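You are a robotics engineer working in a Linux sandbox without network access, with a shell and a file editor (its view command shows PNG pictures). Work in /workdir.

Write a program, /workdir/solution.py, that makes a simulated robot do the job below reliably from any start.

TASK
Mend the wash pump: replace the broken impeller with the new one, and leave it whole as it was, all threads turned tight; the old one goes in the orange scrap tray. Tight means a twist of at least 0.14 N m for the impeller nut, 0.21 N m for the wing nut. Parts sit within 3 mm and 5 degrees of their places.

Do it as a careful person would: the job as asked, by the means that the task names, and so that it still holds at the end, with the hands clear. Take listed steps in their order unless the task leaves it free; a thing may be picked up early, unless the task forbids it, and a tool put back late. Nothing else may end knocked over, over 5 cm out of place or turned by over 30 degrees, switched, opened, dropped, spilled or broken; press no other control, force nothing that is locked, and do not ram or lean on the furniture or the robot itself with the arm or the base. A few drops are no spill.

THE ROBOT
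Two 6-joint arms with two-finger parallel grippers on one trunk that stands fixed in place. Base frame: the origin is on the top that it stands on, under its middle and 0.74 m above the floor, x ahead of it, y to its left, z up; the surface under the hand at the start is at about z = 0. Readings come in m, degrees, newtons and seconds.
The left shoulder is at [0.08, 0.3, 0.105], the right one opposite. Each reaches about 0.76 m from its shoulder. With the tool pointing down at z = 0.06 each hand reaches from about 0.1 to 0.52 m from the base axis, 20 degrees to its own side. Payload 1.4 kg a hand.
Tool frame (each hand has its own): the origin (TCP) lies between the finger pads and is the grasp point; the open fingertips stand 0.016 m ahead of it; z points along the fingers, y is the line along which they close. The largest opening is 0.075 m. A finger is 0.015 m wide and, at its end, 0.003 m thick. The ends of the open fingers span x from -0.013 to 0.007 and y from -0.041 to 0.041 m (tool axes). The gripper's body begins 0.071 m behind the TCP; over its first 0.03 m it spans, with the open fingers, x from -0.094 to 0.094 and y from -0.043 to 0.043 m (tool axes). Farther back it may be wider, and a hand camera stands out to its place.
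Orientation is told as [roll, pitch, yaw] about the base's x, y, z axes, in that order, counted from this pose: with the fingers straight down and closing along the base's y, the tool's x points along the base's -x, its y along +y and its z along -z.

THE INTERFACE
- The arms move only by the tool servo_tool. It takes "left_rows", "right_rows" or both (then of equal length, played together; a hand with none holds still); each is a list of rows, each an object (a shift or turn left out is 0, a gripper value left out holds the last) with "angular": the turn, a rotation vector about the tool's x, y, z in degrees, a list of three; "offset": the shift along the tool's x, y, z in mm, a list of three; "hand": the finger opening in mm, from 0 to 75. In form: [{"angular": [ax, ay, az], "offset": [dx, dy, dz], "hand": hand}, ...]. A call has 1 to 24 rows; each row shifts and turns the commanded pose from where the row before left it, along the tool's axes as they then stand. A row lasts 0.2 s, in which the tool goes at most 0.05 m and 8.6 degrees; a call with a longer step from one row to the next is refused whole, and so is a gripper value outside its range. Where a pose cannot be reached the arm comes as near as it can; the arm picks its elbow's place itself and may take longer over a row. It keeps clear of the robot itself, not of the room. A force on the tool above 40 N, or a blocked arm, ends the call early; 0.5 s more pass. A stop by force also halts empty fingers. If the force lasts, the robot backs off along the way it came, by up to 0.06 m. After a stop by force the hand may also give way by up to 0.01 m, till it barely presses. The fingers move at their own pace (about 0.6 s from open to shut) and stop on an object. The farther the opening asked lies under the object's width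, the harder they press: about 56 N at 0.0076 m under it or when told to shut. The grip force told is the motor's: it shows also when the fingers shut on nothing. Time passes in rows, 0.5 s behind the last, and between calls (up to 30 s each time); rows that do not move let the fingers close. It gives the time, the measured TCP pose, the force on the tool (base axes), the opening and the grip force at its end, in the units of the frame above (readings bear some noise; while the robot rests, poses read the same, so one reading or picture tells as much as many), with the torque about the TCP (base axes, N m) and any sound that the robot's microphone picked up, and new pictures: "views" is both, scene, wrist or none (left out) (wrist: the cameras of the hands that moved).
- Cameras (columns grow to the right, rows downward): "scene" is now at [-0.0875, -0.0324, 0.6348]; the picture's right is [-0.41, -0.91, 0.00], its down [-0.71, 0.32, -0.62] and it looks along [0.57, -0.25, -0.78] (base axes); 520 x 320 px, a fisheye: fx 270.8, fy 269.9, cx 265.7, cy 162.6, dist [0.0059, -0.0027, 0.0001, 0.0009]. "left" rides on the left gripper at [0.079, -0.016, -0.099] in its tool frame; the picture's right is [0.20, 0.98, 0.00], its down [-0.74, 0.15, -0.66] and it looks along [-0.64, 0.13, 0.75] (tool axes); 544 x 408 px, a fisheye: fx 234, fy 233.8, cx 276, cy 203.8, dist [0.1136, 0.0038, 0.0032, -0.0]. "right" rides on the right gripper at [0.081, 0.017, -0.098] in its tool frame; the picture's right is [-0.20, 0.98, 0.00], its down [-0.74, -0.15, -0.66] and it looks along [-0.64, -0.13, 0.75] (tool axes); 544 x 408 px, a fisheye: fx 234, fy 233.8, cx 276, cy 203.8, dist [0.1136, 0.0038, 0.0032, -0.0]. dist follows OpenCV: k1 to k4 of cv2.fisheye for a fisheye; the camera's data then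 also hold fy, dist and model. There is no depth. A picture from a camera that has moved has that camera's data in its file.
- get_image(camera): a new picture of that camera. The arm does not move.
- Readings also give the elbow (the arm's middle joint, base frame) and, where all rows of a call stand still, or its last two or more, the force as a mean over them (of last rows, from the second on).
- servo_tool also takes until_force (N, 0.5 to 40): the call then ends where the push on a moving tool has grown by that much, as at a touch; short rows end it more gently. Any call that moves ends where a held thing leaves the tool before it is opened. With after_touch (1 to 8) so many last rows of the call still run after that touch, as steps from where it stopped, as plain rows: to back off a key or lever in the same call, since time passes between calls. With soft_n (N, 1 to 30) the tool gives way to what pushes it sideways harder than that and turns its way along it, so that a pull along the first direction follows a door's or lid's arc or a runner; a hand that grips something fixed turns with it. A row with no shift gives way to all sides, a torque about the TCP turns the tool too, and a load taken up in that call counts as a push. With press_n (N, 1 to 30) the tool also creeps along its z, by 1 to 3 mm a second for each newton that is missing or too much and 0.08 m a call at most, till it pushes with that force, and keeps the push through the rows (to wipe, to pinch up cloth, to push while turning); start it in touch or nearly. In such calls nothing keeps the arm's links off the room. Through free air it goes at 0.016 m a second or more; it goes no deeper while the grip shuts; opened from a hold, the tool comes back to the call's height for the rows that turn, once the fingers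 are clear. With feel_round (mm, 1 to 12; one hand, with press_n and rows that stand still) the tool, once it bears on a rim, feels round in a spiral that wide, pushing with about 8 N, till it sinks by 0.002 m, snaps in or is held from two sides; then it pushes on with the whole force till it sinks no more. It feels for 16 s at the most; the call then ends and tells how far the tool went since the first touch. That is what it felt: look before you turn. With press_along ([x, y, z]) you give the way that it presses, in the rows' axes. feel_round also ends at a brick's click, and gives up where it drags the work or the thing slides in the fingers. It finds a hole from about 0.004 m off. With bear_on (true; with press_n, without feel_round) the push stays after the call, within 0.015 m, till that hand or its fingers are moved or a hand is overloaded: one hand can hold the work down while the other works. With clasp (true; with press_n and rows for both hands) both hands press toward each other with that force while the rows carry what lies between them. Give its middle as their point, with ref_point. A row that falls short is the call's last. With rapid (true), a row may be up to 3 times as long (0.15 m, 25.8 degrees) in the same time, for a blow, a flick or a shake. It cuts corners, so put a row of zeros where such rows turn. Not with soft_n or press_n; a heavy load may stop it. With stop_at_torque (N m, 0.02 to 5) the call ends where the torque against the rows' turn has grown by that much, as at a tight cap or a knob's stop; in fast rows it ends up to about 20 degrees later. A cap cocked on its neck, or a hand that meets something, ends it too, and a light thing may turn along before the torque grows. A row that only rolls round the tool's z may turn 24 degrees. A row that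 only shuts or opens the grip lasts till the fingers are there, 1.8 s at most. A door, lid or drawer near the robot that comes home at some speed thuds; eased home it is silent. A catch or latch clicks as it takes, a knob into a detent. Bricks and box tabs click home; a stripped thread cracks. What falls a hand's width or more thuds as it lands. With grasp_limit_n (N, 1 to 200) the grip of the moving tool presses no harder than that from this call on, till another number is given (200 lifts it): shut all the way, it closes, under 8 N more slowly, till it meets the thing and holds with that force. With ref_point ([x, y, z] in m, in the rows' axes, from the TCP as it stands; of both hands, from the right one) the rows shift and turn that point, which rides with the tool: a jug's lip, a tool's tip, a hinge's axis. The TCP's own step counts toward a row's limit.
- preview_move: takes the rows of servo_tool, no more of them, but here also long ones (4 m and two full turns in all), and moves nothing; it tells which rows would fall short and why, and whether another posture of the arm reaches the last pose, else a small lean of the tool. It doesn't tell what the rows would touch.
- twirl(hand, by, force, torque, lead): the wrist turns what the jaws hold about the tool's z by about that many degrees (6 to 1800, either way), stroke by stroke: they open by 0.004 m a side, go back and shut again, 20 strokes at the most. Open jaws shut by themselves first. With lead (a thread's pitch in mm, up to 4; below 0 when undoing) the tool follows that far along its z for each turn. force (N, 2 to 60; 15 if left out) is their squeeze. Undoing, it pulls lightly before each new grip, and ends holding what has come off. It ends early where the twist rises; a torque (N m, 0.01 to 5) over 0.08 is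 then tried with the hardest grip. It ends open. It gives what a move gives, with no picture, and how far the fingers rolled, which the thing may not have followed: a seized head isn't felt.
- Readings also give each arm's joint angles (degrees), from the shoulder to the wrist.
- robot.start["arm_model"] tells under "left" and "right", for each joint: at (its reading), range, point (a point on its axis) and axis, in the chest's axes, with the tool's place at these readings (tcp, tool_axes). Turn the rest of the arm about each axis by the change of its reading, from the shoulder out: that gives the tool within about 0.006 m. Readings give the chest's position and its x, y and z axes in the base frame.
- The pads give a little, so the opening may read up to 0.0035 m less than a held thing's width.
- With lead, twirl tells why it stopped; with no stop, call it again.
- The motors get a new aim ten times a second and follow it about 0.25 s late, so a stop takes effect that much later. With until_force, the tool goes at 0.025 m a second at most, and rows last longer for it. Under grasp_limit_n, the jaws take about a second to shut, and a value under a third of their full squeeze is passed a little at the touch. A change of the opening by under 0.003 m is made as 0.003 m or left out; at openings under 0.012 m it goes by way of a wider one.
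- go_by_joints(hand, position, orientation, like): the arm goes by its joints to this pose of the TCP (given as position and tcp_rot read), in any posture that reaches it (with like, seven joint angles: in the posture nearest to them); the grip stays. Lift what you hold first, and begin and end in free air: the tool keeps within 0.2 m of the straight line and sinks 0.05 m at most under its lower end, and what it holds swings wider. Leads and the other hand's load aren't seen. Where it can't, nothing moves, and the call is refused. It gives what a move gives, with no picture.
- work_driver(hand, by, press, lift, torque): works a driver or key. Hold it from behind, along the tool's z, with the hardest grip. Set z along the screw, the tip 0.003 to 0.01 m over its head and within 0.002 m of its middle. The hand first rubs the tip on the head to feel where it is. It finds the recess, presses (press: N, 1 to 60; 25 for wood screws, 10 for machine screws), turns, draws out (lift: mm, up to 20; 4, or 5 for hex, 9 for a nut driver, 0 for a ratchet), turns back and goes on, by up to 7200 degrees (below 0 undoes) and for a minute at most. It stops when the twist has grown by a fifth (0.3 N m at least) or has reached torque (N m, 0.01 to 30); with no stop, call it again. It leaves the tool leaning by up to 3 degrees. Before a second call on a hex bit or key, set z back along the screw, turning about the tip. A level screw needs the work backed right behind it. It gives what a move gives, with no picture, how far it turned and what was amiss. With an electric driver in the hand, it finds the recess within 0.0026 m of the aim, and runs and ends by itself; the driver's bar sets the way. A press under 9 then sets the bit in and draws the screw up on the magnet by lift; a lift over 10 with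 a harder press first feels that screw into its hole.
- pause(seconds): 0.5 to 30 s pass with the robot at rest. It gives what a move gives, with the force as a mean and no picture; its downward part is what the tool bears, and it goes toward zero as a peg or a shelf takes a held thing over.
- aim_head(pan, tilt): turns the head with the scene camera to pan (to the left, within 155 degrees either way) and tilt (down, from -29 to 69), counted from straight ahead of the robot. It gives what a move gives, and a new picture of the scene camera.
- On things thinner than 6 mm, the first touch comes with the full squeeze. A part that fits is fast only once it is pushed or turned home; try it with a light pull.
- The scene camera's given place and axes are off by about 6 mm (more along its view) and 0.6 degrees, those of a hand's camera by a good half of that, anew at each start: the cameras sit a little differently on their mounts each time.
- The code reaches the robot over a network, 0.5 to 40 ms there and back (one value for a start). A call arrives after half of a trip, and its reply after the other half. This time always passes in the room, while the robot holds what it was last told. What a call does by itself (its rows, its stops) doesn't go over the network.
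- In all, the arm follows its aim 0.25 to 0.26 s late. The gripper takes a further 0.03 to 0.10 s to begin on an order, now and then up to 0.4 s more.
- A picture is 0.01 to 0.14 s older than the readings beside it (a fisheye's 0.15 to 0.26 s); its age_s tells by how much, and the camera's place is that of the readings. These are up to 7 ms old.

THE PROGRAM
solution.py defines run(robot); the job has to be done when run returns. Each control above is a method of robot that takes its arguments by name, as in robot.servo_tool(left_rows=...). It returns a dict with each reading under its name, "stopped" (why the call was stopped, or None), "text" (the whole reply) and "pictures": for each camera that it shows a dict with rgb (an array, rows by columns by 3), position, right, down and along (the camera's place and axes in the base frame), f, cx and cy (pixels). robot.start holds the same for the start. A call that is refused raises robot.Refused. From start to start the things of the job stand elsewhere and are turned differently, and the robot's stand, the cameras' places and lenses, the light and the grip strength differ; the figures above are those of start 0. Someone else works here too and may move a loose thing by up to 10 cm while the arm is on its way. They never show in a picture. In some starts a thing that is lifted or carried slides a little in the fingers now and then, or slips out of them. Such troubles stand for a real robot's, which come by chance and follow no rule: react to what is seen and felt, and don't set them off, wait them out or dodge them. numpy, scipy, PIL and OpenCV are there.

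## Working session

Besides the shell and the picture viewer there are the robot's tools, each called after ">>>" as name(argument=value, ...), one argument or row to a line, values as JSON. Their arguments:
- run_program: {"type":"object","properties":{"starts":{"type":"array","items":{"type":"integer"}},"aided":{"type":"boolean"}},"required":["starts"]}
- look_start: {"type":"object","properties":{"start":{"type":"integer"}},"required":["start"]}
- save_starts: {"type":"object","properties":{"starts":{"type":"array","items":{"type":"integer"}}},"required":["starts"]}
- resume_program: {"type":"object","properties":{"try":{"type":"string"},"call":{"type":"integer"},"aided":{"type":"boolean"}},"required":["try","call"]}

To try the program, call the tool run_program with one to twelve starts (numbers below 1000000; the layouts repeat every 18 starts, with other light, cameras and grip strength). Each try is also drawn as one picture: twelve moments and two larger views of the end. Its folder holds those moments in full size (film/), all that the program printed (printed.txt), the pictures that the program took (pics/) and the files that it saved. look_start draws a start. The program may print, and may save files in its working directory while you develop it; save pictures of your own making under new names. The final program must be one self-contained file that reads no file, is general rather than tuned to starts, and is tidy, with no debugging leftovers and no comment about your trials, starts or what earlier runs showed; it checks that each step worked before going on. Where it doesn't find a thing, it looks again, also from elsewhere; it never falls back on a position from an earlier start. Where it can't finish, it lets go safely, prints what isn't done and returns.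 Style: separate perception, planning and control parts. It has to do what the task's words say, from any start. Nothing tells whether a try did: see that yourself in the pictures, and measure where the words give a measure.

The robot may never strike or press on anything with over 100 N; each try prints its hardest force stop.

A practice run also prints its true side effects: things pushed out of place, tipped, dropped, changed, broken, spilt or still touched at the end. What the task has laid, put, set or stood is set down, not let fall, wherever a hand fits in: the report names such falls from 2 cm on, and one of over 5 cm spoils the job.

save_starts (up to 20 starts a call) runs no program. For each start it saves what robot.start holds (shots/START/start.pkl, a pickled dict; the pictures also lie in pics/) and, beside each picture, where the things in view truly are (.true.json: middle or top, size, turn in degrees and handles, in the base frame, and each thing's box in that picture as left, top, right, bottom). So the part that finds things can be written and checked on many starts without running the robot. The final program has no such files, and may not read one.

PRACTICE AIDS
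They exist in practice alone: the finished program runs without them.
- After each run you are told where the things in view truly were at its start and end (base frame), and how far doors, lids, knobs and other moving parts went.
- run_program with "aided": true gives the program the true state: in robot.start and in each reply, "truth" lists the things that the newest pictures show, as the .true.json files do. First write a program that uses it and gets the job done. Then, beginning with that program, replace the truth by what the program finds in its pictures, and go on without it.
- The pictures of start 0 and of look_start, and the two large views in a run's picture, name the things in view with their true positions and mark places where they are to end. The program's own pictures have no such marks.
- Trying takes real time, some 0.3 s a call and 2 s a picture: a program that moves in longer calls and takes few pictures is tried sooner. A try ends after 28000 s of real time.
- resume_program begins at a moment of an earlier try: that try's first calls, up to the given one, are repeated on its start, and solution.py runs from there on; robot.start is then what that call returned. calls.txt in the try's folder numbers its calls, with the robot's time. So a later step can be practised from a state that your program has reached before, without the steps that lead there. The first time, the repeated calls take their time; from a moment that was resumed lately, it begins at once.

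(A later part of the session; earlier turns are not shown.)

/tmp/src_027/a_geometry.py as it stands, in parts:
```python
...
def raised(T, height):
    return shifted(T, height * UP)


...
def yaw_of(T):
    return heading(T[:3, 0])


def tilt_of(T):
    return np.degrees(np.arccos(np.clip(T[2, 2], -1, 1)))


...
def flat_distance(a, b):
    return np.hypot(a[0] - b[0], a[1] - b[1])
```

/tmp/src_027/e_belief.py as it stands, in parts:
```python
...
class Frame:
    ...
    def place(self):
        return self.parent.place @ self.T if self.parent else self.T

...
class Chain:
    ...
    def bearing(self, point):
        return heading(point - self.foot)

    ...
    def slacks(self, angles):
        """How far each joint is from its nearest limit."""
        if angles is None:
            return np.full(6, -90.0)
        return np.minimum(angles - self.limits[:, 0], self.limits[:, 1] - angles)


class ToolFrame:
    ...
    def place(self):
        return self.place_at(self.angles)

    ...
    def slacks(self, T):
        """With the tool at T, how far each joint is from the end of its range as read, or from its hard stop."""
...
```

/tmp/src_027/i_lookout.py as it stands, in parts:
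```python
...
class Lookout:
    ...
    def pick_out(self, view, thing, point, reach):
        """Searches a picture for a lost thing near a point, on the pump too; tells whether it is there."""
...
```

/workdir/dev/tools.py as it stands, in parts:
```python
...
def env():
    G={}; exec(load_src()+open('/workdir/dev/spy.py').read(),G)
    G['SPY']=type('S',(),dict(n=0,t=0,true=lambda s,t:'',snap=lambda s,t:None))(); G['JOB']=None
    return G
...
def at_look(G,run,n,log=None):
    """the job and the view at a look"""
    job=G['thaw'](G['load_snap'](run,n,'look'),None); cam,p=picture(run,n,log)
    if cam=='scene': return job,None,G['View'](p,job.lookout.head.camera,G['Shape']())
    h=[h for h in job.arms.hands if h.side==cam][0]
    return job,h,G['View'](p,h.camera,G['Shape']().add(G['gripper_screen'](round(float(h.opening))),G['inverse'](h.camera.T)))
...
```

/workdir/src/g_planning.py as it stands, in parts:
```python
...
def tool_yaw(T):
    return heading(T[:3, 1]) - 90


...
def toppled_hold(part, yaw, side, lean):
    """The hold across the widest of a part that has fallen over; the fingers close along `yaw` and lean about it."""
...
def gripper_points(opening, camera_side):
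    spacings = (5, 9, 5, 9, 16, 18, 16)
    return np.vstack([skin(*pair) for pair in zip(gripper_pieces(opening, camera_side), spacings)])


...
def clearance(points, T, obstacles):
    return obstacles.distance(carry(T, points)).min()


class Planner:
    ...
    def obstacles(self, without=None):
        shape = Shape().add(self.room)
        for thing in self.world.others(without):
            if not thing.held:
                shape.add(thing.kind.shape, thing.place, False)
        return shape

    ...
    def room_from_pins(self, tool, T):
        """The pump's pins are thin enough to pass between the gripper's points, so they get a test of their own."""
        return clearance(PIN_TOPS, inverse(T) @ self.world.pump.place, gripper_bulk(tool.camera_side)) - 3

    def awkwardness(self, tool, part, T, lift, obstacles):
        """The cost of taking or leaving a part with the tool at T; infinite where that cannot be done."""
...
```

```bash
cd /workdir; cat src/j_nuts.py src/c_parts.py; cat dev/spy.py dev/drops.py dev/tools.py
```

```text
# ======================================================================================
# Control: turning a nut on the pump
# ======================================================================================

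class Spanner:
    """Works a nut half a turn at a time. A twist is the tool's yaw from straight away from its arm."""

    LIGHT = 3.0           # how far under the nut's width the fingers are sent for spinning it
    SNUG = 0.09           # the torque that tells that the nut has come down on its seat
    EXTRA = 0.12          # asked beyond the nut's torque, since the reading includes the wrist's friction

    def __init__(self, world, hand, nut, hold, way):
        self.world, self.hand, self.nut, self.way = world, hand, nut, way
        self.ahead = hand.chain.bearing(nut.position)
        self.usual_hold = self.hold = hold

    @property
    def twist(self):
        return wrap(tool_yaw(self.hand.aimed) - self.ahead)

    def early(self, twist):
        """Of the twists that are half a turn apart, the one that leaves room for a stroke."""
        return wrap(twist + 16 * self.way, 180) - 16 * self.way

    @property
    def first_twist(self):
        """Where the fingers take hold: for a wing nut, so that they bear on its wings."""
        if self.nut.kind.period:
            return self.early(yaw_of(self.nut.place) + self.way * WING_LAG - self.ahead)
        return -90.0 * self.way

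    def pose_at(self, twist, lift=0.0):
        place = self.nut.place
        return raised(place @ upright(0, 0, 0, self.ahead + twist - tool_yaw(place @ self.hold)) @ self.hold, lift)

    def rows_to(self, twist, step, lift=0.0, lead=0.0):
        start = self.twist
        shares = np.linspace(0, 1, max(1, int(np.ceil(abs(twist - start) / step - 0.05))) + 1)[1:]
        poses = [self.pose_at(start + share * (twist - start), lift + share * lead) for share in shares]
        self.hand.trim *= (0, 0, 1, 0, 0, 0)
        return self.hand.rows_through(poses, 40.0, 25.5)

    def turn_to(self, twist, step, hard=False, press=0.0, **options):
        """Shuts on the nut and turns it, following its thread; tells whether it went all the way."""
        hand, nut, start = self.hand, self.nut, self.twist
        height = np.clip(nut.unwound, 0, THREAD)
        lead = np.clip(nut.unwound + (twist - start) / 360, 0, THREAD) - height
        shut = [] if hand.squeeze > (35 if hard else 5) else [{'hand': 0.0 if hard else nut.kind.width - self.LIGHT}]
        done = hand.play(shut + self.rows_to(twist, step, -press, lead) + [{}], rapid=True, **options)
        nut.unwound += (self.twist - start) / 360
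        nut.displace(upright(0, 0, np.clip(nut.unwound, 0, THREAD) - height, self.twist - start))
        return done

    def go_back(self, twist, look=False):
        """Opens and turns the hand alone, for a new stroke."""
        hand, self.hold = self.hand, self.usual_hold
        look = look or np.hypot(*hand.miss[:2]) > 4
        rows = [{'hand': float(self.nut.kind.gape)}] + self.rows_to(twist, 22.5) + [{}] * (1 + look)
        if not hand.play(rows, rapid=True) or np.hypot(*hand.miss[:2]) > 9:
            raise Trouble(f'the fingers have caught on the {self.nut.kind.name}')
        hand.make_up((0, 0, 0.4, 0, 0, 0))
        self.world.pump.loosen((0.15, 0.15, 0, 0, 0, 0.1))
        if look:
            if not self.world.see(hand.look(), self.world.pump):
                raise Trouble('the pump has shifted')
            hand.move(self.pose_at(twist), trim=True)

    def take_hold(self):
        """Shuts on the nut; where its wings are in the way, tries again a little further round."""
        hand, nut = self.hand, self.nut
        for _ in range(6):
            hand.grip(nut.kind.width - self.LIGHT)
            if hand.holds(nut):
                if nut.kind.period:
                    astray = tool_yaw(hand.aimed) - self.way * WING_LAG - yaw_of(nut.place)
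                    nut.displace(upright(0, 0, 0, wrap(astray, 180)))
                return
            if hand.opening < nut.kind.width:
                break
            self.go_back(self.early(self.twist - 30 * self.way))
        hand.grip(nut.kind.gape)
        nut.lost = True
        raise Trouble(f'the fingers do not get hold of the {nut.kind.name}')

    def take_hold_anew(self):
        self.go_back(self.early(self.twist - 30 * self.way))
        self.take_hold()

    def undo(self):
        """Turns the nut off its thread and lifts it off the pin."""
        hand, nut = self.hand, self.nut
        self.take_hold()
        for stroke in range(24):
            seized = nut.unwound < 0.2 or nut.askew
            self.turn_to(90, 11.25 if seized and stroke == 0 else 22.5, hard=seized)
            if not hand.holds(nut):
                self.take_hold_anew()
                continue
            if nut.unwound > THREAD + 0.25:
                hand.grip(nut.kind.width - 4.5)
                low = hand.place[2, 3]
                if hand.move(self.pose_at(90, nut.kind.entry - THREAD + 4), 1.5, until_force=9):
                    nut.displace(upright(0, 0, hand.place[2, 3] - low))
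                    return
                hand.move(self.pose_at(90))
            self.go_back(-90, look=stroke % 4 == 0)
        raise Trouble(f'the {nut.kind.name} does not come off')

    def do_up(self):
        """Turns the nut, which the hand holds on its thread or on the start of it, down to its seat and tight."""
        hand, nut = self.hand, self.nut
        for stroke in range(40):
            starting, ending = nut.unwound > THREAD - 1.4, nut.unwound < 0.7
            step = 11.25 if starting or ending else 22.5
            stopped = not self.turn_to(-90, step, press=1.0 * starting, stop_at_torque=self.SNUG)
            if not hand.holds(nut):
                self.take_hold_anew()
            elif stopped and self.tighten():
                return
            elif nut.unwound < -2.2:
                break
            elif self.twist < -72:
                self.go_back(self.twist + 180, look=stroke % 4 == 1)
        nut.unwound, nut.askew = THREAD - 2, True
        raise Trouble(f'the {nut.kind.name} has not found its thread')

    def felt_torque(self, count):
        """The torque against doing the nut up, as a mean of some readings."""
        readings = [self.hand.torque[2]]
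        for _ in range(count - 1):
            self.hand.play([{}])
            readings.append(self.hand.torque[2])
        return np.mean(readings)

    def tighten(self):
        """Turns the nut by small steps with the hardest grip till it is tight; tells False if it still runs free."""
        nut, target = self.nut, self.nut.kind.tight + self.EXTRA
        torque, free, strained = 0.0, 0.0, 0.0
        while torque < target and free < 30 and strained < 75:
            if self.twist < -100:
                self.go_back(self.twist + 180, look=True)
            step = np.clip(100 * (target - torque) + 1.5, 2.5, 10)
            self.turn_to(self.twist - step, 5, hard=True)
            torque = self.felt_torque(2 if self.hand.torque[2] < target - 0.08 else 4)
            free, strained = (free + step, strained) if torque < 1.3 * self.SNUG else (0, strained + step)
            if nut.unwound > 2.5 and torque > 2 * self.SNUG:
                nut.askew = True
                raise Trouble(f'the {nut.kind.name} has gone on askew')
        if free >= 30:
            return False
        nut.displace(upright(0, 0, -np.clip(nut.unwound, 0, THREAD)))
        nut.unwound, nut.torque = 0.0, torque
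        if torque < target - self.EXTRA / 2:
            raise Trouble(f'the {nut.kind.name} does not get tight')
        return True


# ======================================================================================
# Perception: the parts, each in a frame under the middle of its foot
# ======================================================================================

BOARD = 8.0           # the parts board's top, above the robot's base
BOARD_WARMTH = 0.08   # log(red / blue) of its green
GREEN = 0.06          # log(green / the brighter of red and blue) is above this on the board
TRAY_FLOOR = 4.0      # above the tray's foot
PLATE = 66.0          # this and the heights below are above the motor's foot
IMPELLER_SEAT = 70.0
CAP_SEAT = 83.0
SHAFT_TOP = 94.0
WING_SEAT = 102.0
STUD_TOP = 113.0
THREAD = 6.0          # a nut leaves its thread this far above its seat; the pitch is 1 mm
WING_LAG = 18.0       # fingers on a wing nut's hub bear on its wings when turned this far from them
STUDS = [60.0 * direction(angle) for angle in (0, 125, -125)]


def motor_shape():
    shape = Shape().ring(72, 64.8, 90).ring(72, 59.6, 60).tube(71.6, 59.9, 64.5).ring(40.55, 69.3, 48, bulge=1.4)
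    shape.block(box_corners((-60, 60), (-60, 60), (0, 3))).block(box_corners((-40, 40), (-55, 55), (0, 55)))
    for stud in map(pose, STUDS):
        shape.tube(2.64, 68, 101, 8, frame=stud).tube(3.1, 102, 108, 2, frame=stud)
        shape.tube(2.1, 108.5, STUD_TOP, 2, frame=stud).ring(1.95, 113.4, 8, frame=stud)
    return shape.tube(3.1, PLATE, SHAFT_TOP)


def housing_shape():
    shape = Shape().ring(47.08, 36.3, 72).tube(47, 0, 36, 5)
    shape.ring(18.76, 60, 48, -1).ring(22.55, 60.25, 40).tube(22.2, 36, 55, 3, bore=18.8).tube(22, 55, 60, bore=18.8)
    spout = pose((0, 0, 18.4), turn((0, -90, 0)))
    shape.tube(13, 47, 74, 8, frame=spout).tube(13.5, 74, 81.4, frame=spout).ring(12.45, 81.7, 20, frame=spout)
    for stud in map(pose, STUDS):
        shape.tube(8.65, 0, 36, 5, frame=stud).ring(8.6, 36.3, 16, 1, frame=stud)
    return shape


def guide_ring_shape():
    shape = Shape().ring(38.07, 21.4, 72).tube(37.8, 0, 21.2, 3, bore=13.6)
    return shape.ring(17.47, 34.25, 40).tube(17.3, 21.2, 34, 2, bore=13.6).ring(13.34, 34, 32, -1)


def impeller_shape():
    shape = Shape().ring(25.5, 1.4, 60, bulge=1.8).tube(26.5, 0, 2.9)
    return shape.ring(8.06, 13, 24, 1).tube(7.9, 0, 12.8).ring(4.1, 12.9, 20, -1)


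def cap_shape():
    shape = Shape().ring(11, -0.2, 30).ring(11.06, 13.6, 36).ring(9.85, 15.3, 30).ring(3.3, -0.1, 16, -1)
    return shape.tube(11.05, 0.6, 13.4, 5).tube(9.3, 0, 15)


def wing_nut_shape():
    wing = Shape().outline(np.array([(11, -1.8, 20.3), (16.1, -1.8, 19.15), (16.1, 1.8, 19.15), (11, 1.8, 20.3)]), 3)
    for y in (-1.8, 1.8):
        wing.line((6.9, y, 13.2), (11, y, 20.3), 4).line((12.8, y, 6.8), (16.1, y, 19.15), 5)
        wing.line((7.5, y, 3.6), (12.8, y, 6.8), 3)
    wing.block([(x, y, z) for x, z in ((6, 4), (6, 10.5), (11.3, 19.7), (15.6, 18.7), (11.8, 5)) for y in (-1.7, 1.7)])
    hub = Shape().ring(7.45, 13.2, 20).ring(3.1, 12.6, 10, -1).ring(7.55, 0.4, 20).tube(7.3, 0.3, 12.7)
    return hub.add(wing).add(wing, upright(0, 0, 0, 180))


def tray_shape():
    shape = Shape().block(box_corners((-53, 53), (-53, 53), (0, TRAY_FLOOR - 0.5)))
    wall = Shape().line((55, -44, 21), (55, 44, 21), 16).line((54.4, -44, 1), (54.4, 44, 1), 16)
    wall.line((52.3, -44, 21), (52.3, 44, 21), 6).block(box_corners((52.5, 54.2), (-52, 52), (1.5, 20.5)))
    for yaw in (0, 90, 180, 270):
        shape.add(wall, upright(0, 0, 0, yaw))
    return shape


@dataclass(frozen=True, eq=False)
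class Kind:
    """What a part looks like and how it is held."""

    name: str
    shape: Shape
    radius: float            # of the room it needs on the board
    height: float
    period: float            # the turn after which it looks the same; 0 if it is round
    face: tuple              # radius and height of a ring, where its colour is judged
    warmth: tuple            # the range of log(red / blue) there
    tips: float = 0.0        # how far above its foot the fingertips hold it
    width: float = 0.0       # the opening that is read when it is held
    gape: float = 0.0        # the opening with which the fingers come
    entry: float = 0.0       # how far above its seat it begins to be guided
    tight: float = 0.0       # the torque from which it is tight; 0 if it has no thread
    tumbles: tuple = ()      # the poses over a spot on the ground in which it may lie after a fall
    greenest: float = GREEN  # shiny metal mirrors the board


def tumbled(height, tilt, middle, roll=0.0):
    """A part rolled about its axis and tilted, with a point of its axis at some height over the origin."""
    return pose(height * UP, turn((tilt, 0, 0))) @ upright(0, 0, -middle, roll)


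MOTOR = Kind('motor', motor_shape(), 86, STUD_TOP, 360, (52, PLATE), (-0.6, 0.8))
TRAY = Kind('scrap tray', tray_shape(), 78, 22, 90, (42, TRAY_FLOOR), (0.42, 9))
HOUSING = Kind('housing', housing_shape(), 82, 60, 360, (35, 36), (-0.5, 0.7), 40, 43.9, 70, STUD_TOP - PLATE)
GUIDE_RING = Kind('guide ring', guide_ring_shape(), 38, 34, 0, (28, 22), (-9, -0.05), 25.5, 33.5, 58, 16)
OLD_IMPELLER = Kind('old impeller', impeller_shape(), 27, 13, 0, (19, 4), (0.4, 9), 0.6, 52.9, 70, 24)
NEW_IMPELLER = Kind('new impeller', impeller_shape(), 27, 13, 0, (19, 4), (-0.4, 0.55), 0.6, 52.9, 70, 24)
CAP = Kind('impeller nut', cap_shape(), 11, 15, 0, (6, 11), (0.5, 9), 3, 21, 44, 11, 0.14,
           (tumbled(11, 90, 7.5), tumbled(7.5, 180, 7.5)), 0.1)
WING_NUT = Kind('wing nut', wing_nut_shape(), 16, 20, 180, (5.3, 11), (-0.7, 0.9), 3.5, 13.4, 42, 11, 0.21,
                (tumbled(7.5, 90, 10, -15), tumbled(7.5, 90, 10, 15)), 0.17)


def finger_edges(opening, eye):
    """The edges of the two fingers that a hand camera at `eye` sees against the background."""
    shape = Shape()
    for side in (-1, 1):
        def at(z, width, x=None):
            return (5.39 + 0.0071 * (16 - z) if x is None else x), side * (opening / 2 + width), z

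        if side * eye[1] > 0:
            outer = at(14, 3.02), at(-12.95, 7.32), at(-50, 22.03)
        else:
            outer = at(14, 2.69), at(-12.18, 7.62), at(-44, 21.21)
        shape.line(*outer[:2], 10).line(*outer[1:], 16).line(at(16, 0.8, 4.47), at(16, 1.2, 4.47), 2)
        if side * eye[1] < opening / 2 - 3:
            shape.line(at(4, 0.92, -20.5), at(-31, 0.92, -40.8), 20)
        elif side * eye[1] > opening / 2 + 3:
            shape.line(at(9, 0.92), at(-35, 0.92), 20)
    return shape


def gripper_pieces(opening, camera_side):
    """The corners of convex pieces that together hold the gripper, in the tool's frame."""
    knuckle = [(6, 0, -12), (6, 7.6, -12), (-31, 0, -12), (-31, 7.6, -12)]
    tip = [(x, width, 16) for x in (5.5, -13) for width in (0, 3)]
    root = [(7, 0, -66), (7, 25, -66), (7, 24, -50), (-75, 0, -60), (-75, 24, -60)]
    fingers = [np.array([(x, side * (opening / 2 + width), z) for x, width, z in knuckle + end], float)
               for side in (-1, 1) for end in (tip, root)]
    body = box_corners((-94, 8), (-52, 52), (-58, -150))
    rail = box_corners((-70, 8), (-68 * camera_side, 86 * camera_side), (-75, -150))
    camera = box_corners((8, 98), (-8 * camera_side, 48 * camera_side), (-82, -135))
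    return fingers + [body, rail, camera]


@lru_cache(maxsize=None)
def gripper_screen(opening):
< truncated lines 301-338 >
...       def persistent_id(s, o): return by_id.get(id(o))
    f = io.BytesIO(); P(f, 4).dump(job)
    return f.getvalue()


def thaw(data, robot):
    class U(pickle.Unpickler):
        def persistent_load(s, k):
            return robot if k == '#robot' else World().cells if k == '#cells' else globals()[k]
    job = U(io.BytesIO(data)).load()
    for t in job.world.things: t.__dict__.setdefault('toppled', False)
    for h in job.arms.hands: h.__dict__.setdefault('gentle', False); h.chain.__dict__.setdefault('foot', h.chain.points[0] * (1, 1, 0))
    job.lookout.everywhere = spots_near(((NEAR_LIMIT + FAR_LIMIT) / 2, 0), 620)
    return job


class Spy:
    def __init__(s, robot, n=0):
        s.robot, s.start, s.Refused, s.n, s.truth, s.t = robot, robot.start, robot.Refused, n, [], 0
        s.log = open('log.pkl', 'wb'); s.snaps = open('snaps.pkl', 'wb')
        s.note('start', {}, s.start)

    def note(s, name, kw, r):
        if r.get('truth'): s.truth = r['truth']
        s.t = r.get('t', s.t)
        slim = {k: v for k, v in r.items() if k not in ('pictures', 'text')}
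        slim['pictures'] = {c: {k: v for k, v in p.items() if k != 'rgb'} for c, p in r.get('pictures', {}).items()}
        pickle.dump(dict(n=s.n, name=name, kw=kw, r=slim), s.log); s.log.flush()
        for l in r.get('text', '').split('\n'):
            if l and not l.startswith(('t:', 'left_', 'right_', 'chest', 'head pan', 'left joints', 'right joints', 'taken', 'stops so far')):
                say('   !', s.n, l[:160])

    def __getattr__(s, name):
        def g(**kw):
            try:
                r = getattr(s.robot, name)(**kw)
            except s.Refused as e:
                say('   ! refused', name, e); raise
            s.n += 1; s.note(name, kw, r)
            if s.t > TIME_CAP: raise SystemExit
            return r
        return g

    def snap(s, tag):
        pickle.dump((s.n, tag, freeze(JOB)), s.snaps); s.snaps.flush()

    def true(s, thing):
        name = NAMES.get(thing.kind.name, thing.kind.name)
        ts = [t for t in s.truth if t['name'] == name]
        if not ts: return ''
        t = min(ts, key=lambda t: flat_distance(np.array(t['centre']) * 1000, thing.position))
        p = np.r_[np.array(t['centre'][:2]), t['foot_top_z'][0]] * 1000
        motor = [m for m in s.truth if m['name'] == 'wash pump motor']
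        text = f"| true {p} yaw {t['yaw']} tilt {t.get('tilt')}"
        if motor and thing.seat is not None and flat_distance(thing.position, JOB.world.pump.position) < 90:
            m = motor[0]; M = upright(*np.array(m['centre'][:2]) * 1000, m['foot_top_z'][0] * 1000, m['yaw'] + 90)
            text += f" offseat {carry(inverse(M @ thing.seat), p)}"
        return text


def wrap_method(cls, name):
    def deco(fn):
        old = getattr(cls, name)
        setattr(cls, name, lambda self, *a, **k: fn(old, self, *a, **k))
    return deco


@wrap_method(Hand, 'play')
def _play(old, h, rows, **options):
    try:
        return old(h, rows, **options)
    finally:
        T, R, e = h.place, h.reading[:3, :3], h.miss
        cmd = [round(r['hand'], 1) for r in rows if 'hand' in r]
        say(f"#{SPY.n} [{SPY.t:.0f}] {h.side[0]} {len(rows)}r {cmd or ''}{options or ''} p{T[:3, 3].round(1)} yaw {tool_yaw(T):.1f} lean {tilt_of(T @ pose((0, 0, 0), TOOL_DOWN)):.1f}"
            f" lag{e[:3].round(1)}{e[3:].round(1)}{f' trim{h.trim.round(1)}' if h.trim.any() else ''} F{h.force.round(1)} T{h.torque} o {h.opening:.1f} g {h.squeeze:.0f} q4 {h.tool.angles[3]:.0f}")


@wrap_method(Hand, 'look')
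def _look(old, h):
    v = old(h); SPY.snap('look ' + h.side); return v


@wrap_method(Head, 'look')
def _hlook(old, h, pan):
    v = old(h, pan); SPY.snap('look scene'); return v


FITS = []


@wrap_method(Fitter, 'best')
def _best(old, f, *a):
    fit = old(f, *a); FITS.append((f, fit)); del FITS[:-4]; return fit


@wrap_method(World, 'see')
def _see(old, w, view, thing):
    del FITS[:]
    t0 = time.process_time(); ok = old(w, view, thing)
    text = ' / '.join(f"{fit.support:.2f} n{fit.count} d{step_of(inverse(f.guess) @ fit.T).round(1)}" for f, fit in FITS)
    if FITS: text += f" col {w.colour_share(view, thing.kind, FITS[0][1].T, FITS[0][0].screen):.2f} sd{np.sqrt(np.diag(FITS[0][0].covariance)).round(1)}"
    say(f"   see@{SPY.n} {thing.kind.name} {'ok' if ok else 'NO'} {text} {time.process_time() - t0:.1f}s")
    off = f" offseat {w.off_seat(thing)[:3, 3]}" if thing.seat is not None and flat_distance(thing.position, w.pump.position) < 90 else ''
    held = f" inhand {carry(thing.T, thing.kind.tips * UP).round(1)}" if thing.held else ''
    say(f"        at {thing.position.round(1)} yaw {yaw_of(thing.place):.1f} tilt {tilt_of(thing.place):.1f}{off}{held}", SPY.true(thing))
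    return ok


@wrap_method(World, 'see_fingers')
def _fingers(old, w, view, tool, opening):
    ok = old(w, view, tool, opening); f, fit = FITS[-1]
    say(f"   fingers@{SPY.n} {'ok' if ok else 'NO'} {fit.support:.2f} n{fit.count} d{step_of(inverse(f.guess) @ fit.T).round(1)}")
    return ok


FOUND = []


@wrap_method(Finder, 'finds')
def _finds(old, f, spots):
    fits = old(f, spots); FOUND.append(str(sorted((round(float(x.support), 2) for x in fits), reverse=True)[:3])); return fits


@wrap_method(World, 'search')
def _search(old, w, view, thing, *a):
    del FOUND[:]
    t0 = time.process_time(); ok = old(w, view, thing, *a)
    say(f"   search@{SPY.n} {thing.kind.name} {'ok' if ok else 'NO'} {'TOPPLED ' if thing.toppled else ''}{' '.join(FOUND)} at {thing.position.round(1)} yaw {yaw_of(thing.place):.1f} tilt {tilt_of(thing.place):.1f} {time.process_time() - t0:.1f}s", SPY.true(thing) if ok else '')
    return ok


@wrap_method(Planner, 'grasp')
def _grasp(old, p, part, destination):
    t0 = time.process_time(); plan = old(p, part, destination)
    say(f"   plan {part.kind.name} -> {destination.__name__}:", plan and f"{'right' if plan[0].camera_side > 0 else 'left'} yaw {tool_yaw(part.place @ plan[1]):.0f} pitch {-np.degrees(np.arcsin(plan[1][2, 0])):.0f}", f"{time.process_time() - t0:.1f}s")
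    return plan


@wrap_method(Spanner, 'turn_to')
def _turn(old, s, *a, **k):
    done = old(s, *a, **k)
    say(f"        twist {s.twist:.1f} unwound {s.nut.unwound:.3f}", '' if done else 'STOPPED', SPY.true(s.nut))
    return done


@wrap_method(Spanner, 'felt_torque')
def _felt(old, s, *a):
    t = old(s, *a); m = [m for m in SPY.truth if m['name'] == 'wash pump motor']
    say(f"   felt {t:.3f} twist {s.twist:.1f} pump {m and m[0]['yaw']}", SPY.true(s.nut)); return t


@wrap_method(Mechanic, 'back_off')
def _back(old, m):
    text = traceback.format_exc().strip()
    if 'Trouble: ' not in text.split('\n')[-1]: print(text); say(text)
    say('!!!!!! TROUBLE', text.split('\n')[-1]); return old(m)


@wrap_method(Job, 'attempt')
def _attempt(old, job, name, action):
    if job.done > STOP_AFTER: raise SystemExit
    say(f'====== step {job.done} {name} at call {SPY.n} t {SPY.t:.0f} cpu {time.process_time():.0f}'); SPY.snap('step')
    return old(job, name, action)


def load_snap(run, call, tag=None):
    f, found = open(f'/workdir/runs/{run}/snaps.pkl', 'rb'), None
    while True:
        try: n, t, data = pickle.load(f)
        except EOFError: return found
        if n == call and (tag is None or t.startswith(tag)): found = data
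        if n > call: return found


def run(robot):
    global TRACE, SPY, JOB
    TRACE = open('trace.txt', 'w'); SPY = Spy(robot, RESUME[1] if RESUME else 0)
    JOB = thaw(load_snap(*RESUME), SPY) if RESUME else Job(SPY)
    try:
        JOB.run()
    except SystemExit:
        print('stopped on purpose')
    except Exception:
        say(traceback.format_exc()); print(traceback.format_exc())
    say(f'====== end t {SPY.t:.0f} calls {SPY.n} cpu {time.process_time():.0f}')
    print(f't {SPY.t:.0f} calls {SPY.n} cpu {time.process_time():.0f}')


# ---------------------------------------------------------------- dev: injected drops
TIME_CAP = 2600
# step: (kind of call, share of its rows); 'rise' = just after lifting, 'swing' = on the way
PLANS = [{2: ('swing', 0.6), 5: ('swing', 0.9), 6: ('swing', 0.7), 7: ('swing', 0.6), 8: ('swing', 0.5), 9: ('rise', 1), 13: ('swing', 0.3), 14: ('swing', 0.95)},
         {3: ('swing', 0.8), 6: ('rise', 1), 8: ('rise', 1), 9: ('swing', 0.5), 10: ('swing', 0.3), 11: ('swing', 0.4), 12: ('rise', 1), 13: ('swing', 1.0)}]
DROPS = None
PHASE = [None]


def _phase(cls, name):
    old = getattr(cls, name)
    def new(self, *a, **k):
        PHASE[0] = name
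        try: return old(self, *a, **k)
        finally: PHASE[0] = None
    setattr(cls, name, new)


_phase(Arms, 'rise'); _phase(Hand, 'swing')


def _servo(s, **kw):
    global DROPS
    send = Spy.__getattr__(s, 'servo_tool')
    if DROPS is None:
        y = [t for t in s.truth if t['name'] == 'wash pump motor'][0]['centre'][1]
        DROPS = dict(PLANS[int(abs(y) > 0.02) % len(PLANS)])
    key = next(k for k in kw if k.endswith('_rows')); hand = next(h for h in JOB.arms.hands if key.startswith(h.side))
    if hand.load and DROPS.get(JOB.done, (0,))[0] == PHASE[0] and (PHASE[0] == 'rise' or len(kw[key]) > 7):
        rows = [dict(r) for r in kw[key] if r]; rows = rows[:max(1, min(18, int(DROPS.pop(JOB.done)[1] * len(rows))))]
        rows[-1]['hand'] = hand.load.kind.width + 6.0
        r = dict(send(**{key: rows + [{}, {}, {}, {'hand': hand.load.kind.width - 4.5}]}))
        say('!!!!!! INJECTED DROP', hand.load.kind.name, np.array(r[hand.side + '_position']) * 1000)
        r['stopped'] = 'the held thing has left the tool'
        return r
    return send(**kw)


Spy.servo_tool = _servo
import os,sys,pickle,glob,json
def load_src(names=None):
    code=''.join(open(f).read() for f in sorted(glob.glob('/workdir/src/*.py')) if names is None or os.path.basename(f)[0] in names)
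    return code
def draw(view,pts,S=2,col=(0,0,255),im=None,gamma=0.75):
    import cv2,numpy as np
    if im is None: im=cv2.resize((255*(view.rgb[...,::-1]/255)**gamma).astype(np.uint8),None,fx=S,fy=S,interpolation=cv2.INTER_CUBIC)
    for u in view.project(pts):
        if np.abs(u).max()<2000: cv2.circle(im,tuple(int(a) for a in np.round(((u+.5)*S-.5)*16)),12,col,-1,cv2.LINE_AA,4)
    return im
def tile(ims,cols,out):
    import cv2,numpy as np
    h=max(i.shape[0] for i in ims); w=max(i.shape[1] for i in ims); rows=(len(ims)+cols-1)//cols
    M=np.zeros((rows*h,cols*w,3),np.uint8)
    for k,i in enumerate(ims): M[(k//cols)*h:(k//cols)*h+i.shape[0],(k%cols)*w:(k%cols)*w+i.shape[1]]=i
    cv2.imwrite(out,M)
def bundle(G,build,dims,free,items,reaches=(4,3,2,1.5,1.5),verbose=True):
    """items: list of dict(view,T,cov,screen,[arg]); refines dims[free] and poses"""
    import numpy as np
    nudge,carry,inverse,step_of=G['nudge'],G['carry'],G['inverse'],G['step_of']
    d0=dict(dims)
    for it in items: it.setdefault('T0',it['T'])
    for reach in reaches:
        H=np.eye(len(free))*0.02; g=np.array([d0[k]-dims[k] for k in free])*0.02; sup=[]
        cache={}
        def shapes(arg):
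            if repr(arg) not in cache:
                a=() if arg is None else (arg,)
                cache[repr(arg)]=[build(dims,*a)]+[build({**dims,k:dims[k]+0.01},*a) for k in free]
            return cache[repr(arg)]
        for it in items:
            sh=shapes(it.get('arg')); v=it['view']
            F=G['Fitter'](v,sh[0],it.get('screen') or G['Shape'](),it['T0'],it['cov']); fit=F.refine(it['T'],(reach,reach)); it['T']=T=fit.T; it['fit']=fit; it['F']=F; sup.append(fit.support)
            eye=inverse(T)[:3,3]; E=sh[0].edges_from(eye)
            ok=v.shows(carry(T,E[:,:3]),F.screen)&~sh[0].hides(E[:,:3],eye)
            if ok.sum()<8: continue
            px,n=F.lay(E[ok],T); off,cl=F.search(px,n,E[ok][:,6],reach); w=cl/(1+(off/(reach/2.5))**2)**2/.36
            A=np.einsum('nij,ni->nj',F.rates(E[ok],T),n)
            B=np.array([((v.project(carry(T,s.edges_from(eye)[ok][:,:3]))-px)*n).sum(1)/0.01 for s in sh[1:]]).T
            AA=A.T@(A*w[:,None])+F.prior; AB=A.T@(B*w[:,None]); a=A.T@(w*off)-F.prior@step_of(inverse(it['T0'])@T)
            H+=B.T@(B*w[:,None])-AB.T@np.linalg.solve(AA,AB); g+=B.T@(w*off)-AB.T@np.linalg.solve(AA,a)
        s=np.linalg.solve(H,g)
        for k,x in zip(free,s): dims[k]+=float(np.clip(x,-3,3))
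        if verbose: print(round(np.mean(sup),3),{k:round(dims[k],2) for k in free})
    if verbose: print('sd',dict(zip(free,np.sqrt(np.diag(np.linalg.inv(H))).round(2).tolist())))
    return dims

def offline(run,files,upto=10**6,quiet=True,patch=None):
    """replays a try through sources + dev files; returns the globals"""
    import io,contextlib
    G={}; exec(load_src()+''.join(open('/workdir/'+f).read() for f in files),G); G['REPLAY']=(run,upto); G['OFFLINE']=True
    if patch: patch(G)
    class Stub:
        class Refused(Exception): pass
    try:
        with contextlib.redirect_stdout(io.StringIO() if quiet else sys.stdout): G['run'](Stub())
    except AttributeError as e:
        if 'Stub' not in str(e): raise
    return G

def env():
    G={}; exec(load_src()+open('/workdir/dev/spy.py').read(),G)
    G['SPY']=type('S',(),dict(n=0,t=0,true=lambda s,t:'',snap=lambda s,t:None))(); G['JOB']=None
    return G
def read_log(run):
    f=open(f'/workdir/runs/{run}/log.pkl','rb'); out={}
    while True:
        try: e=pickle.load(f)
        except EOFError: return out
        out[e['n']]=e
def picture(run,n,log=None):
    import cv2
    log=log or read_log(run); cam,p=list(log[n]['r']['pictures'].items())[0]
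    ns=[k for k in sorted(log) if log[k]['name'] in ('get_image','aim_head')]
    files=sorted(glob.glob(f'/workdir/runs/{run}/pics/*.png'),key=lambda f:int(os.path.basename(f).split('_')[0]))
    f=files[len(files)-len(ns)+ns.index(n)]; assert cam in f,(f,cam)
    return cam,dict(p,rgb=cv2.imread(f)[...,::-1].copy())
def at_look(G,run,n,log=None):
    """the job and the view at a look"""
    job=G['thaw'](G['load_snap'](run,n,'look'),None); cam,p=picture(run,n,log)
    if cam=='scene': return job,None,G['View'](p,job.lookout.head.camera,G['Shape']())
    h=[h for h in job.arms.hands if h.side==cam][0]
    return job,h,G['View'](p,h.camera,G['Shape']().add(G['gripper_screen'](round(float(h.opening))),G['inverse'](h.camera.T)))
def snaps(run):
    f=open(f'/workdir/runs/{run}/snaps.pkl','rb'); S={}
    while True:
        try: n,t,d=pickle.load(f)
        except EOFError: return S
        if t.startswith('look'): S[n]=d
def crop(v,centre,half,S,pts=None,text='',gamma=0.6,col=(0,0,255)):
    import cv2,numpy as np
    c=np.clip(np.round(v.project(centre)).astype(int),half,v.size-half); x0,y0=c-half
    im=cv2.resize((255*(v.rgb[y0:y0+2*half,x0:x0+2*half,::-1]/255)**gamma).astype(np.uint8),None,fx=S,fy=S,interpolation=cv2.INTER_CUBIC)
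    if pts is not None:
        for u in v.project(pts): cv2.circle(im,tuple(int(a) for a in np.round(((u-[x0,y0]+.5)*S-.5)*16)),20,col,-1,cv2.LINE_AA,4)
    cv2.putText(im,text,(3,14),0,.45,(0,255,255),1); return im
```

```bash
cd /workdir; cat dev/tc.sh; dev/tc.sh 028_start112 676 700 260 | tail -60; cat /tmp/pics.py
```

```text
#!/bin/bash
# tc.sh run from_call to_call [width]: a compact trace
awk -v a=$2 -v b=$3 '/^#[0-9]+ /{n=substr($1,2)+0} n>=a&&n<=b' /workdir/runs/$1/trace.txt | grep -v "stopped in row" | sed -E "s/  +/ /g; s/\[ /[/g; s/ \]/]/g; s/\. / /g; s/\.\]/]/g; s/-0([] ])/0\1/g; s/'rapid': True,? ?//; s/'//g; s/\{\}//; s/stop_at_torque/ST/; s/until_force/UF/; s/ col 1.00//; s/ sd\[.*//; s/ \[[0-9]+\] / /; s/ q4 [0-9]+//; s/(lag\[[^]]*\])\[[^]]*\]/\1/; s/ \/ ([0-9.]+) n[0-9]+ d\[[^]]*\]/ \/\1/" | awk '/^ (at|twist) /{printf "%s",$0; next} {printf "\n%s",$0} END{print ""}' | cut -c1-${4:-260}

#676 l 4r p[361.6 159.7 30.5] yaw -65.1 lean 6.0 lag[0.6 -0.5 -1.4] trim[-1 -0.7 0 -0.1 0.1 -0.1] F[0.6 0.2 0.9] T[0.04 0 0.02] o 41.9 g 0
#677 l 3r p[362.2 159.5 29.3] yaw -65.1 lean 6.1 lag[0.1 -0.3 -0.2] trim[-0.4 -1.2 -1.4 -0.2 0.1 -0.2] F[0 0.2 0.6] T[0 0.02 -0.03] o 41.9 g 0
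#678 l 3r [8.9] p[362 158.8 28.5] yaw -65.4 lean 6.2 lag[0.2 0.4 0.6] trim[-0.4 -1.2 -1.4 -0.2 0.1 -0.2] F[-0.1 0.2 2] T[0.04 -0.03 -0.01] o 13.1 g 35
#679 l 5r {UF: 8} p[362.3 157.7 36.8] yaw -65.5 lean 6.3 lag[0 1.6 2.2] trim[-0.4 -1.2 -1.4 -0.2 0.1 -0.2] F[0.1 0.3 -1.1] T[0 -0.03 -0.01] o 13.1 g 35
#680 l 4r {UF: 15} p[361.1 158.3 52.5] yaw -65.5 lean 6.2 lag[1.1 1 1.5] trim[-0.4 -1.2 -1.4 -0.2 0.1 -0.2] F[0.5 -0.2 -0.9] T[-0.03 -0.05 -0.02] o 13.1 g 35
 see@681 wing nut ok 0.68 n62 d[-0.2 0.3 0 0.3 0.1 3.9] /0.69 at [361.6 157.7 33.1] yaw 136.6 tilt 0.4 inhand [0.7 -0.1 16] 
 ! 683 heard: thud
#683 l 24r p[348.5 136.1 177.6] yaw -47.2 lean 6.9 lag[0 0 0] F[0.4 -0.3 -0.3] T[0.01 -0.04 0.01] o 8.4 g 0
!!!!!! TROUBLE <run_path>.Trouble: the wing nut has slipped out of the fingers
#684 l 3r [42.0] p[348.5 136.2 177.6] yaw -47.3 lean 6.9 lag[0 -0.1 0] F[-0.1 0 0.2] T[0.01 -0.03 -0.02] o 42.4 g 0
#685 l 3r {UF: 15} p[349.2 135.6 184.1] yaw -47.3 lean 7.1 lag[-0.7 0.5 0.9] F[-2.4 1.2 -2] T[0 0.04 0.02] o 42.4 g 0
#687 l 5r [75.0] p[339.4 140.7 132.4] yaw -29.8 lean 0.2 lag[1 -0.9 -2.4] F[-0.8 0.4 -0.2] T[0.01 0.03 0.02] o 75.0 g 0
 search@688 wing nut NO [] [] [] at [349.2 134.9 158.1] yaw 154.8 tilt 1.2 15.5s 
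#690 l 12r [75.0] p[339.7 140 129.2] yaw -99.4 lean 0.2 lag[0.7 -0.2 0.8] F[1.8 -1 0.7] T[-0.02 0.03 0.02] o 75.0 g 0
 search@691 wing nut NO [] [] [] at [349.2 134.9 158.1] yaw 154.8 tilt 1.2 16.1s 
#693 l 22r [75.0] p[340.4 139.2 129.5] yaw 40.1 lean 0.1 lag[0.1 0.6 0.5] F[-0.9 0.2 -0.3] T[-0.01 -0.02 -0.01] o 75.0 g 0
 search@694 wing nut ok TOPPLED [] [0.63] [] at [426.8 19 14.3] yaw 109.6 tilt 87.5 15.4s 
#696 l 11r [75.0] p[418.6 27.7 102] yaw -2.6 lean 7.8 lag[-0.9 -1.9 -2.1] F[-1.6 1.1 -0.4] T[-0.02 -0.01 0] o 75.0 g 0
 search@697 wing nut ok TOPPLED [] [0.73] [0.7] at [428 15.9 12.7] yaw 106.1 tilt 88.3 3.7s 
 plan wing nut -> on_pump: None 0.1s
 plan wing nut -> on_board: None 0.1s
!!!!!! TROUBLE <run_path>.Trouble: neither hand can take the wing nut and bring it on
#698 l 8r {UF: 15} p[417.7 27.2 148.8] yaw -3.1 lean 12.6 lag[-0.6 -0.7 1.1] F[1.7 -1.5 1.1] T[-0.02 0.01 -0.01] o 75.0 g 0
 plan wing nut -> on_pump: None 0.1s
 plan wing nut -> on_board: None 0.1s
!!!!!! TROUBLE <run_path>.Trouble: neither hand can take the wing nut and bring it on
#699 l 6r {UF: 15} p[415.9 27.9 188.2] yaw -3.8 lean 18.5 lag[0.4 -0.9 -2.4] F[-2.7 1.6 -2.1] T[-0.01 -0.01 0.03] o 75.0 g 0
 plan wing nut -> on_pump: None 0.1s
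 plan wing nut -> on_board: None 0.1s
!!!!!! TROUBLE <run_path>.Trouble: neither hand can take the wing nut and bring it on
#700 l 3r {UF: 15} p[415.9 27.9 188.2] yaw -3.8 lean 18.5 lag[0.4 -0.9 -2.4] F[-2.7 1.7 -1.8] T[-0.02 -0.01 -0.03] o 75.0 g 0
 plan wing nut -> on_pump: None 0.1s
 plan wing nut -> on_board: None 0.1s
!!!!!! TROUBLE <run_path>.Trouble: neither hand can take the wing nut and bring it on
import os; os.environ['OMP_NUM_THREADS']='1'
import sys,cv2,numpy as np; sys.path.insert(0,'/workdir/dev'); from tools import *
ims=[]
for a in sys.argv[2:]:
    run,n=a.split(':'); run=run.replace('s','_start'); log=read_log(run); n=min(k for k in log if k>=int(n) and log[k]['name'] in ('get_image','aim_head'))
    cam,p=picture(run,n,log); im=(255*(p['rgb'][...,::-1]/255)**0.75).astype(np.uint8); cv2.putText(im,f'{run[4:]}:{n}',(3,14),0,.45,(0,255,255),1); ims.append(im)
tile(ims,int(sys.argv[1]),'/workdir/v/pics.png')
```

```bash
cd /workdir; cat > /tmp/top.py <<'EOF'
import sys; sys.path.insert(0,'dev')
from tools import *
import numpy as np
np.set_printoptions(precision=1,suppress=True,linewidth=200)
G=env(); G['say']=lambda *a:None
globals().update({k:v for k,v in G.items() if not k.startswith('__') and k not in('picture',)})
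job,h,v=at_look(G,'028_start112',697)
w=job.world; nut=[n for n in w.nuts if n.parent is None][0]
print(nut.lost,nut.toppled,nut.position)
print(job.lookout.pick_out(v,nut,nut.position,0), nut.position, yaw_of(nut.place), tilt_of(nut.place), nut.place[:3,2])
P=job.arms.planner; obs=P.obstacles(nut)
for tool in P.tools:
    print('reach',flat_distance(tool.chain.foot,nut.position),'bearing',tool.chain.bearing(nut.position))
    for side in (-1,1):
        for lean in (26,18,10,2,-6,-14,-22):
            hold=toppled_hold(nut,yaw_of(nut.place),side,lean); T=nut.place@hold
            pts=gripper_points(int(nut.kind.gape),tool.camera_side)
            print(tool.camera_side,side,lean,'yaw',round(tool_yaw(T)),tool.slacks(T),tool.slacks(raised(T,10)),'room',round(clearance(pts[pts[:,2]<8],T,obs),1),round(P.room_from_pins(tool,T),1),P.awkwardness(tool,nut,T,10,obs))
EOF
python3 /tmp/top.py
```

```text
False True [426.76  19.01  14.33]
True [427.99  15.95  12.75] 106.09847997911191 88.25165555380511 [0.96 0.29 0.03]
reach 465.08927939791295 bearing -37.65909988895348
-1 -1 26 yaw 16 [-90. -90. -90. -90. -90. -90.] [-90. -90. -90. -90. -90. -90.] room -60.2 53.5 inf
-1 -1 18 yaw 16 [-90. -90. -90. -90. -90. -90.] [-90. -90. -90. -90. -90. -90.] room -45.3 45.2 inf
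-1 -1 10 yaw 16 [-90. -90. -90. -90. -90. -90.] [-90. -90. -90. -90. -90. -90.] room -33.8 33.7 inf
-1 -1 2 yaw 16 [140.02  55.49  31.58   3.13  87.36  70.83] [140.04  54.36  27.07  -0.24  87.36  70.85] room -21.0 19.4 inf
-1 -1 -6 yaw 16 [139.54  60.71  40.29  11.9   82.62  70.41] [139.56  60.27  37.18   9.23  82.62  70.43] room -24.3 22.4 inf
-1 -1 -14 yaw 16 [137.19  69.18  55.34  23.39  76.25  68.67] [137.21  69.27  53.22  21.19  76.25  68.68] room -8.5 3.6 inf
-1 -1 -22 yaw 16 [134.65  75.33  66.54  32.99  69.51  67.29] [134.67  75.64  64.79  30.93  69.52  67.31] room -1.2 3.6 inf
-1 1 26 yaw -164 [-90. -90. -90. -90. -90. -90.] [-90. -90. -90. -90. -90. -90.] room -57.8 63.5 inf
-1 1 18 yaw -164 [137.41  58.43  35.64  -5.96  74.94 -13.79] [137.43  57.64  31.84  -8.97  74.95 -13.81] room -41.6 55.2 inf
-1 1 10 yaw -164 [134.89  67.76  52.81   7.51  80.81 -10.18] [134.91  67.78  50.58   5.25  80.81 -10.2 ] room -26.7 43.7 inf
-1 1 2 yaw -164 [132.23  73.96  64.6   18.03  87.17  -7.04] [132.25  74.25  62.82  15.95  87.17  -7.06] room -10.5 29.4 inf
-1 1 -6 yaw -164 [131.66  75.96  69.41  25.24  82.14  -6.52] [131.68  76.36  67.8   23.22  82.14  -6.54] room -10.2 32.4 inf
-1 1 -14 yaw -164 [128.97  79.77  77.91  33.85  75.12  -4.38] [128.99  80.34  76.52  31.89  75.12  -4.4 ] room 9.0 13.2 inf
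-1 1 -22 yaw -164 [126.29  82.37  85.15  41.96  67.78  -2.7 ] [126.31  83.08  83.93  40.03  67.79  -2.73] room -4.3 -7.9 inf
reach 485.1038483941143 bearing 40.62411747815742
1 -1 26 yaw 16 [-90. -90. -90. -90. -90. -90.] [-90. -90. -90. -90. -90. -90.] room -60.2 53.5 inf
1 -1 18 yaw 16 [-90. -90. -90. -90. -90. -90.] [-90. -90. -90. -90. -90. -90.] room -45.3 45.2 inf
1 -1 10 yaw 16 [-90. -90. -90. -90. -90. -90.] [-90. -90. -90. -90. -90. -90.] room -33.8 33.7 inf
1 -1 2 yaw 16 [-90. -90. -90. -90. -90. -90.] [-90. -90. -90. -90. -90. -90.] room -21.0 19.4 inf
1 -1 -6 yaw 16 [-90. -90. -90. -90. -90. -90.] [-90. -90. -90. -90. -90. -90.] room -24.3 22.4 inf
1 -1 -14 yaw 16 [132.86  61.64  41.9   22.48  82.55  97.33] [132.87  61.24  38.89  19.86  82.55  97.33] room -8.5 3.2 inf
1 -1 -22 yaw 16 [131.61  72.67  62.71  39.52  79.03  97.08] [131.62  72.92  60.88  37.43  79.03  97.08] room -6.7 2.9 inf
1 1 26 yaw -164 [-90. -90. -90. -90. -90. -90.] [-90. -90. -90. -90. -90. -90.] room -68.0 63.5 inf
1 1 18 yaw -164 [-90. -90. -90. -90. -90. -90.] [-90. -90. -90. -90. -90. -90.] room -51.9 55.2 inf
1 1 10 yaw -164 [131.72  58.64  36.2   -2.16  83.69 -41.84] [131.73  57.87  32.43  -5.25  83.69 -41.85] room -36.9 43.7 inf
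1 1 2 yaw -164 [130.36  70.84  59.41  16.16  86.97 -40.1 ] [130.37  71.03  57.47  14.03  86.97 -40.11] room -20.7 29.4 inf
1 1 -6 yaw -164 [130.06  74.49  67.21  27.48  85.47 -39.84] [130.08  74.86  65.55  25.45  85.48 -39.86] room -20.5 32.4 inf
1 1 -14 yaw -164 [128.63  81.3   81.04  41.56  81.64 -38.93] [128.65  81.9   79.68  39.6   81.65 -38.94] room -1.2 13.2 inf
1 1 -22 yaw -164 [127.15  86.33  80.34  55.11  77.54 -38.48] [127.16  87.14  81.5   53.14  77.55 -38.5 ] room -4.3 -7.9 inf
```

```bash
cd /workdir; python3 /tmp/pics.py 2 028s112:688 028s112:691 028s112:694 028s112:697; ls runs/028_start112; ls runs/028_start112/film
```

```text
calls.txt
film
film.png
log.pkl
pics
printed.txt
snaps.pkl
solution.py
trace.txt
00_0s.png
01_52s.png
02_90s.png
03_146s.png
04_206s.png
05_319s.png
06_443s.png
07_645s.png
08_753s.png
09_930s.png
10_1091s.png
11_1325s.png
```

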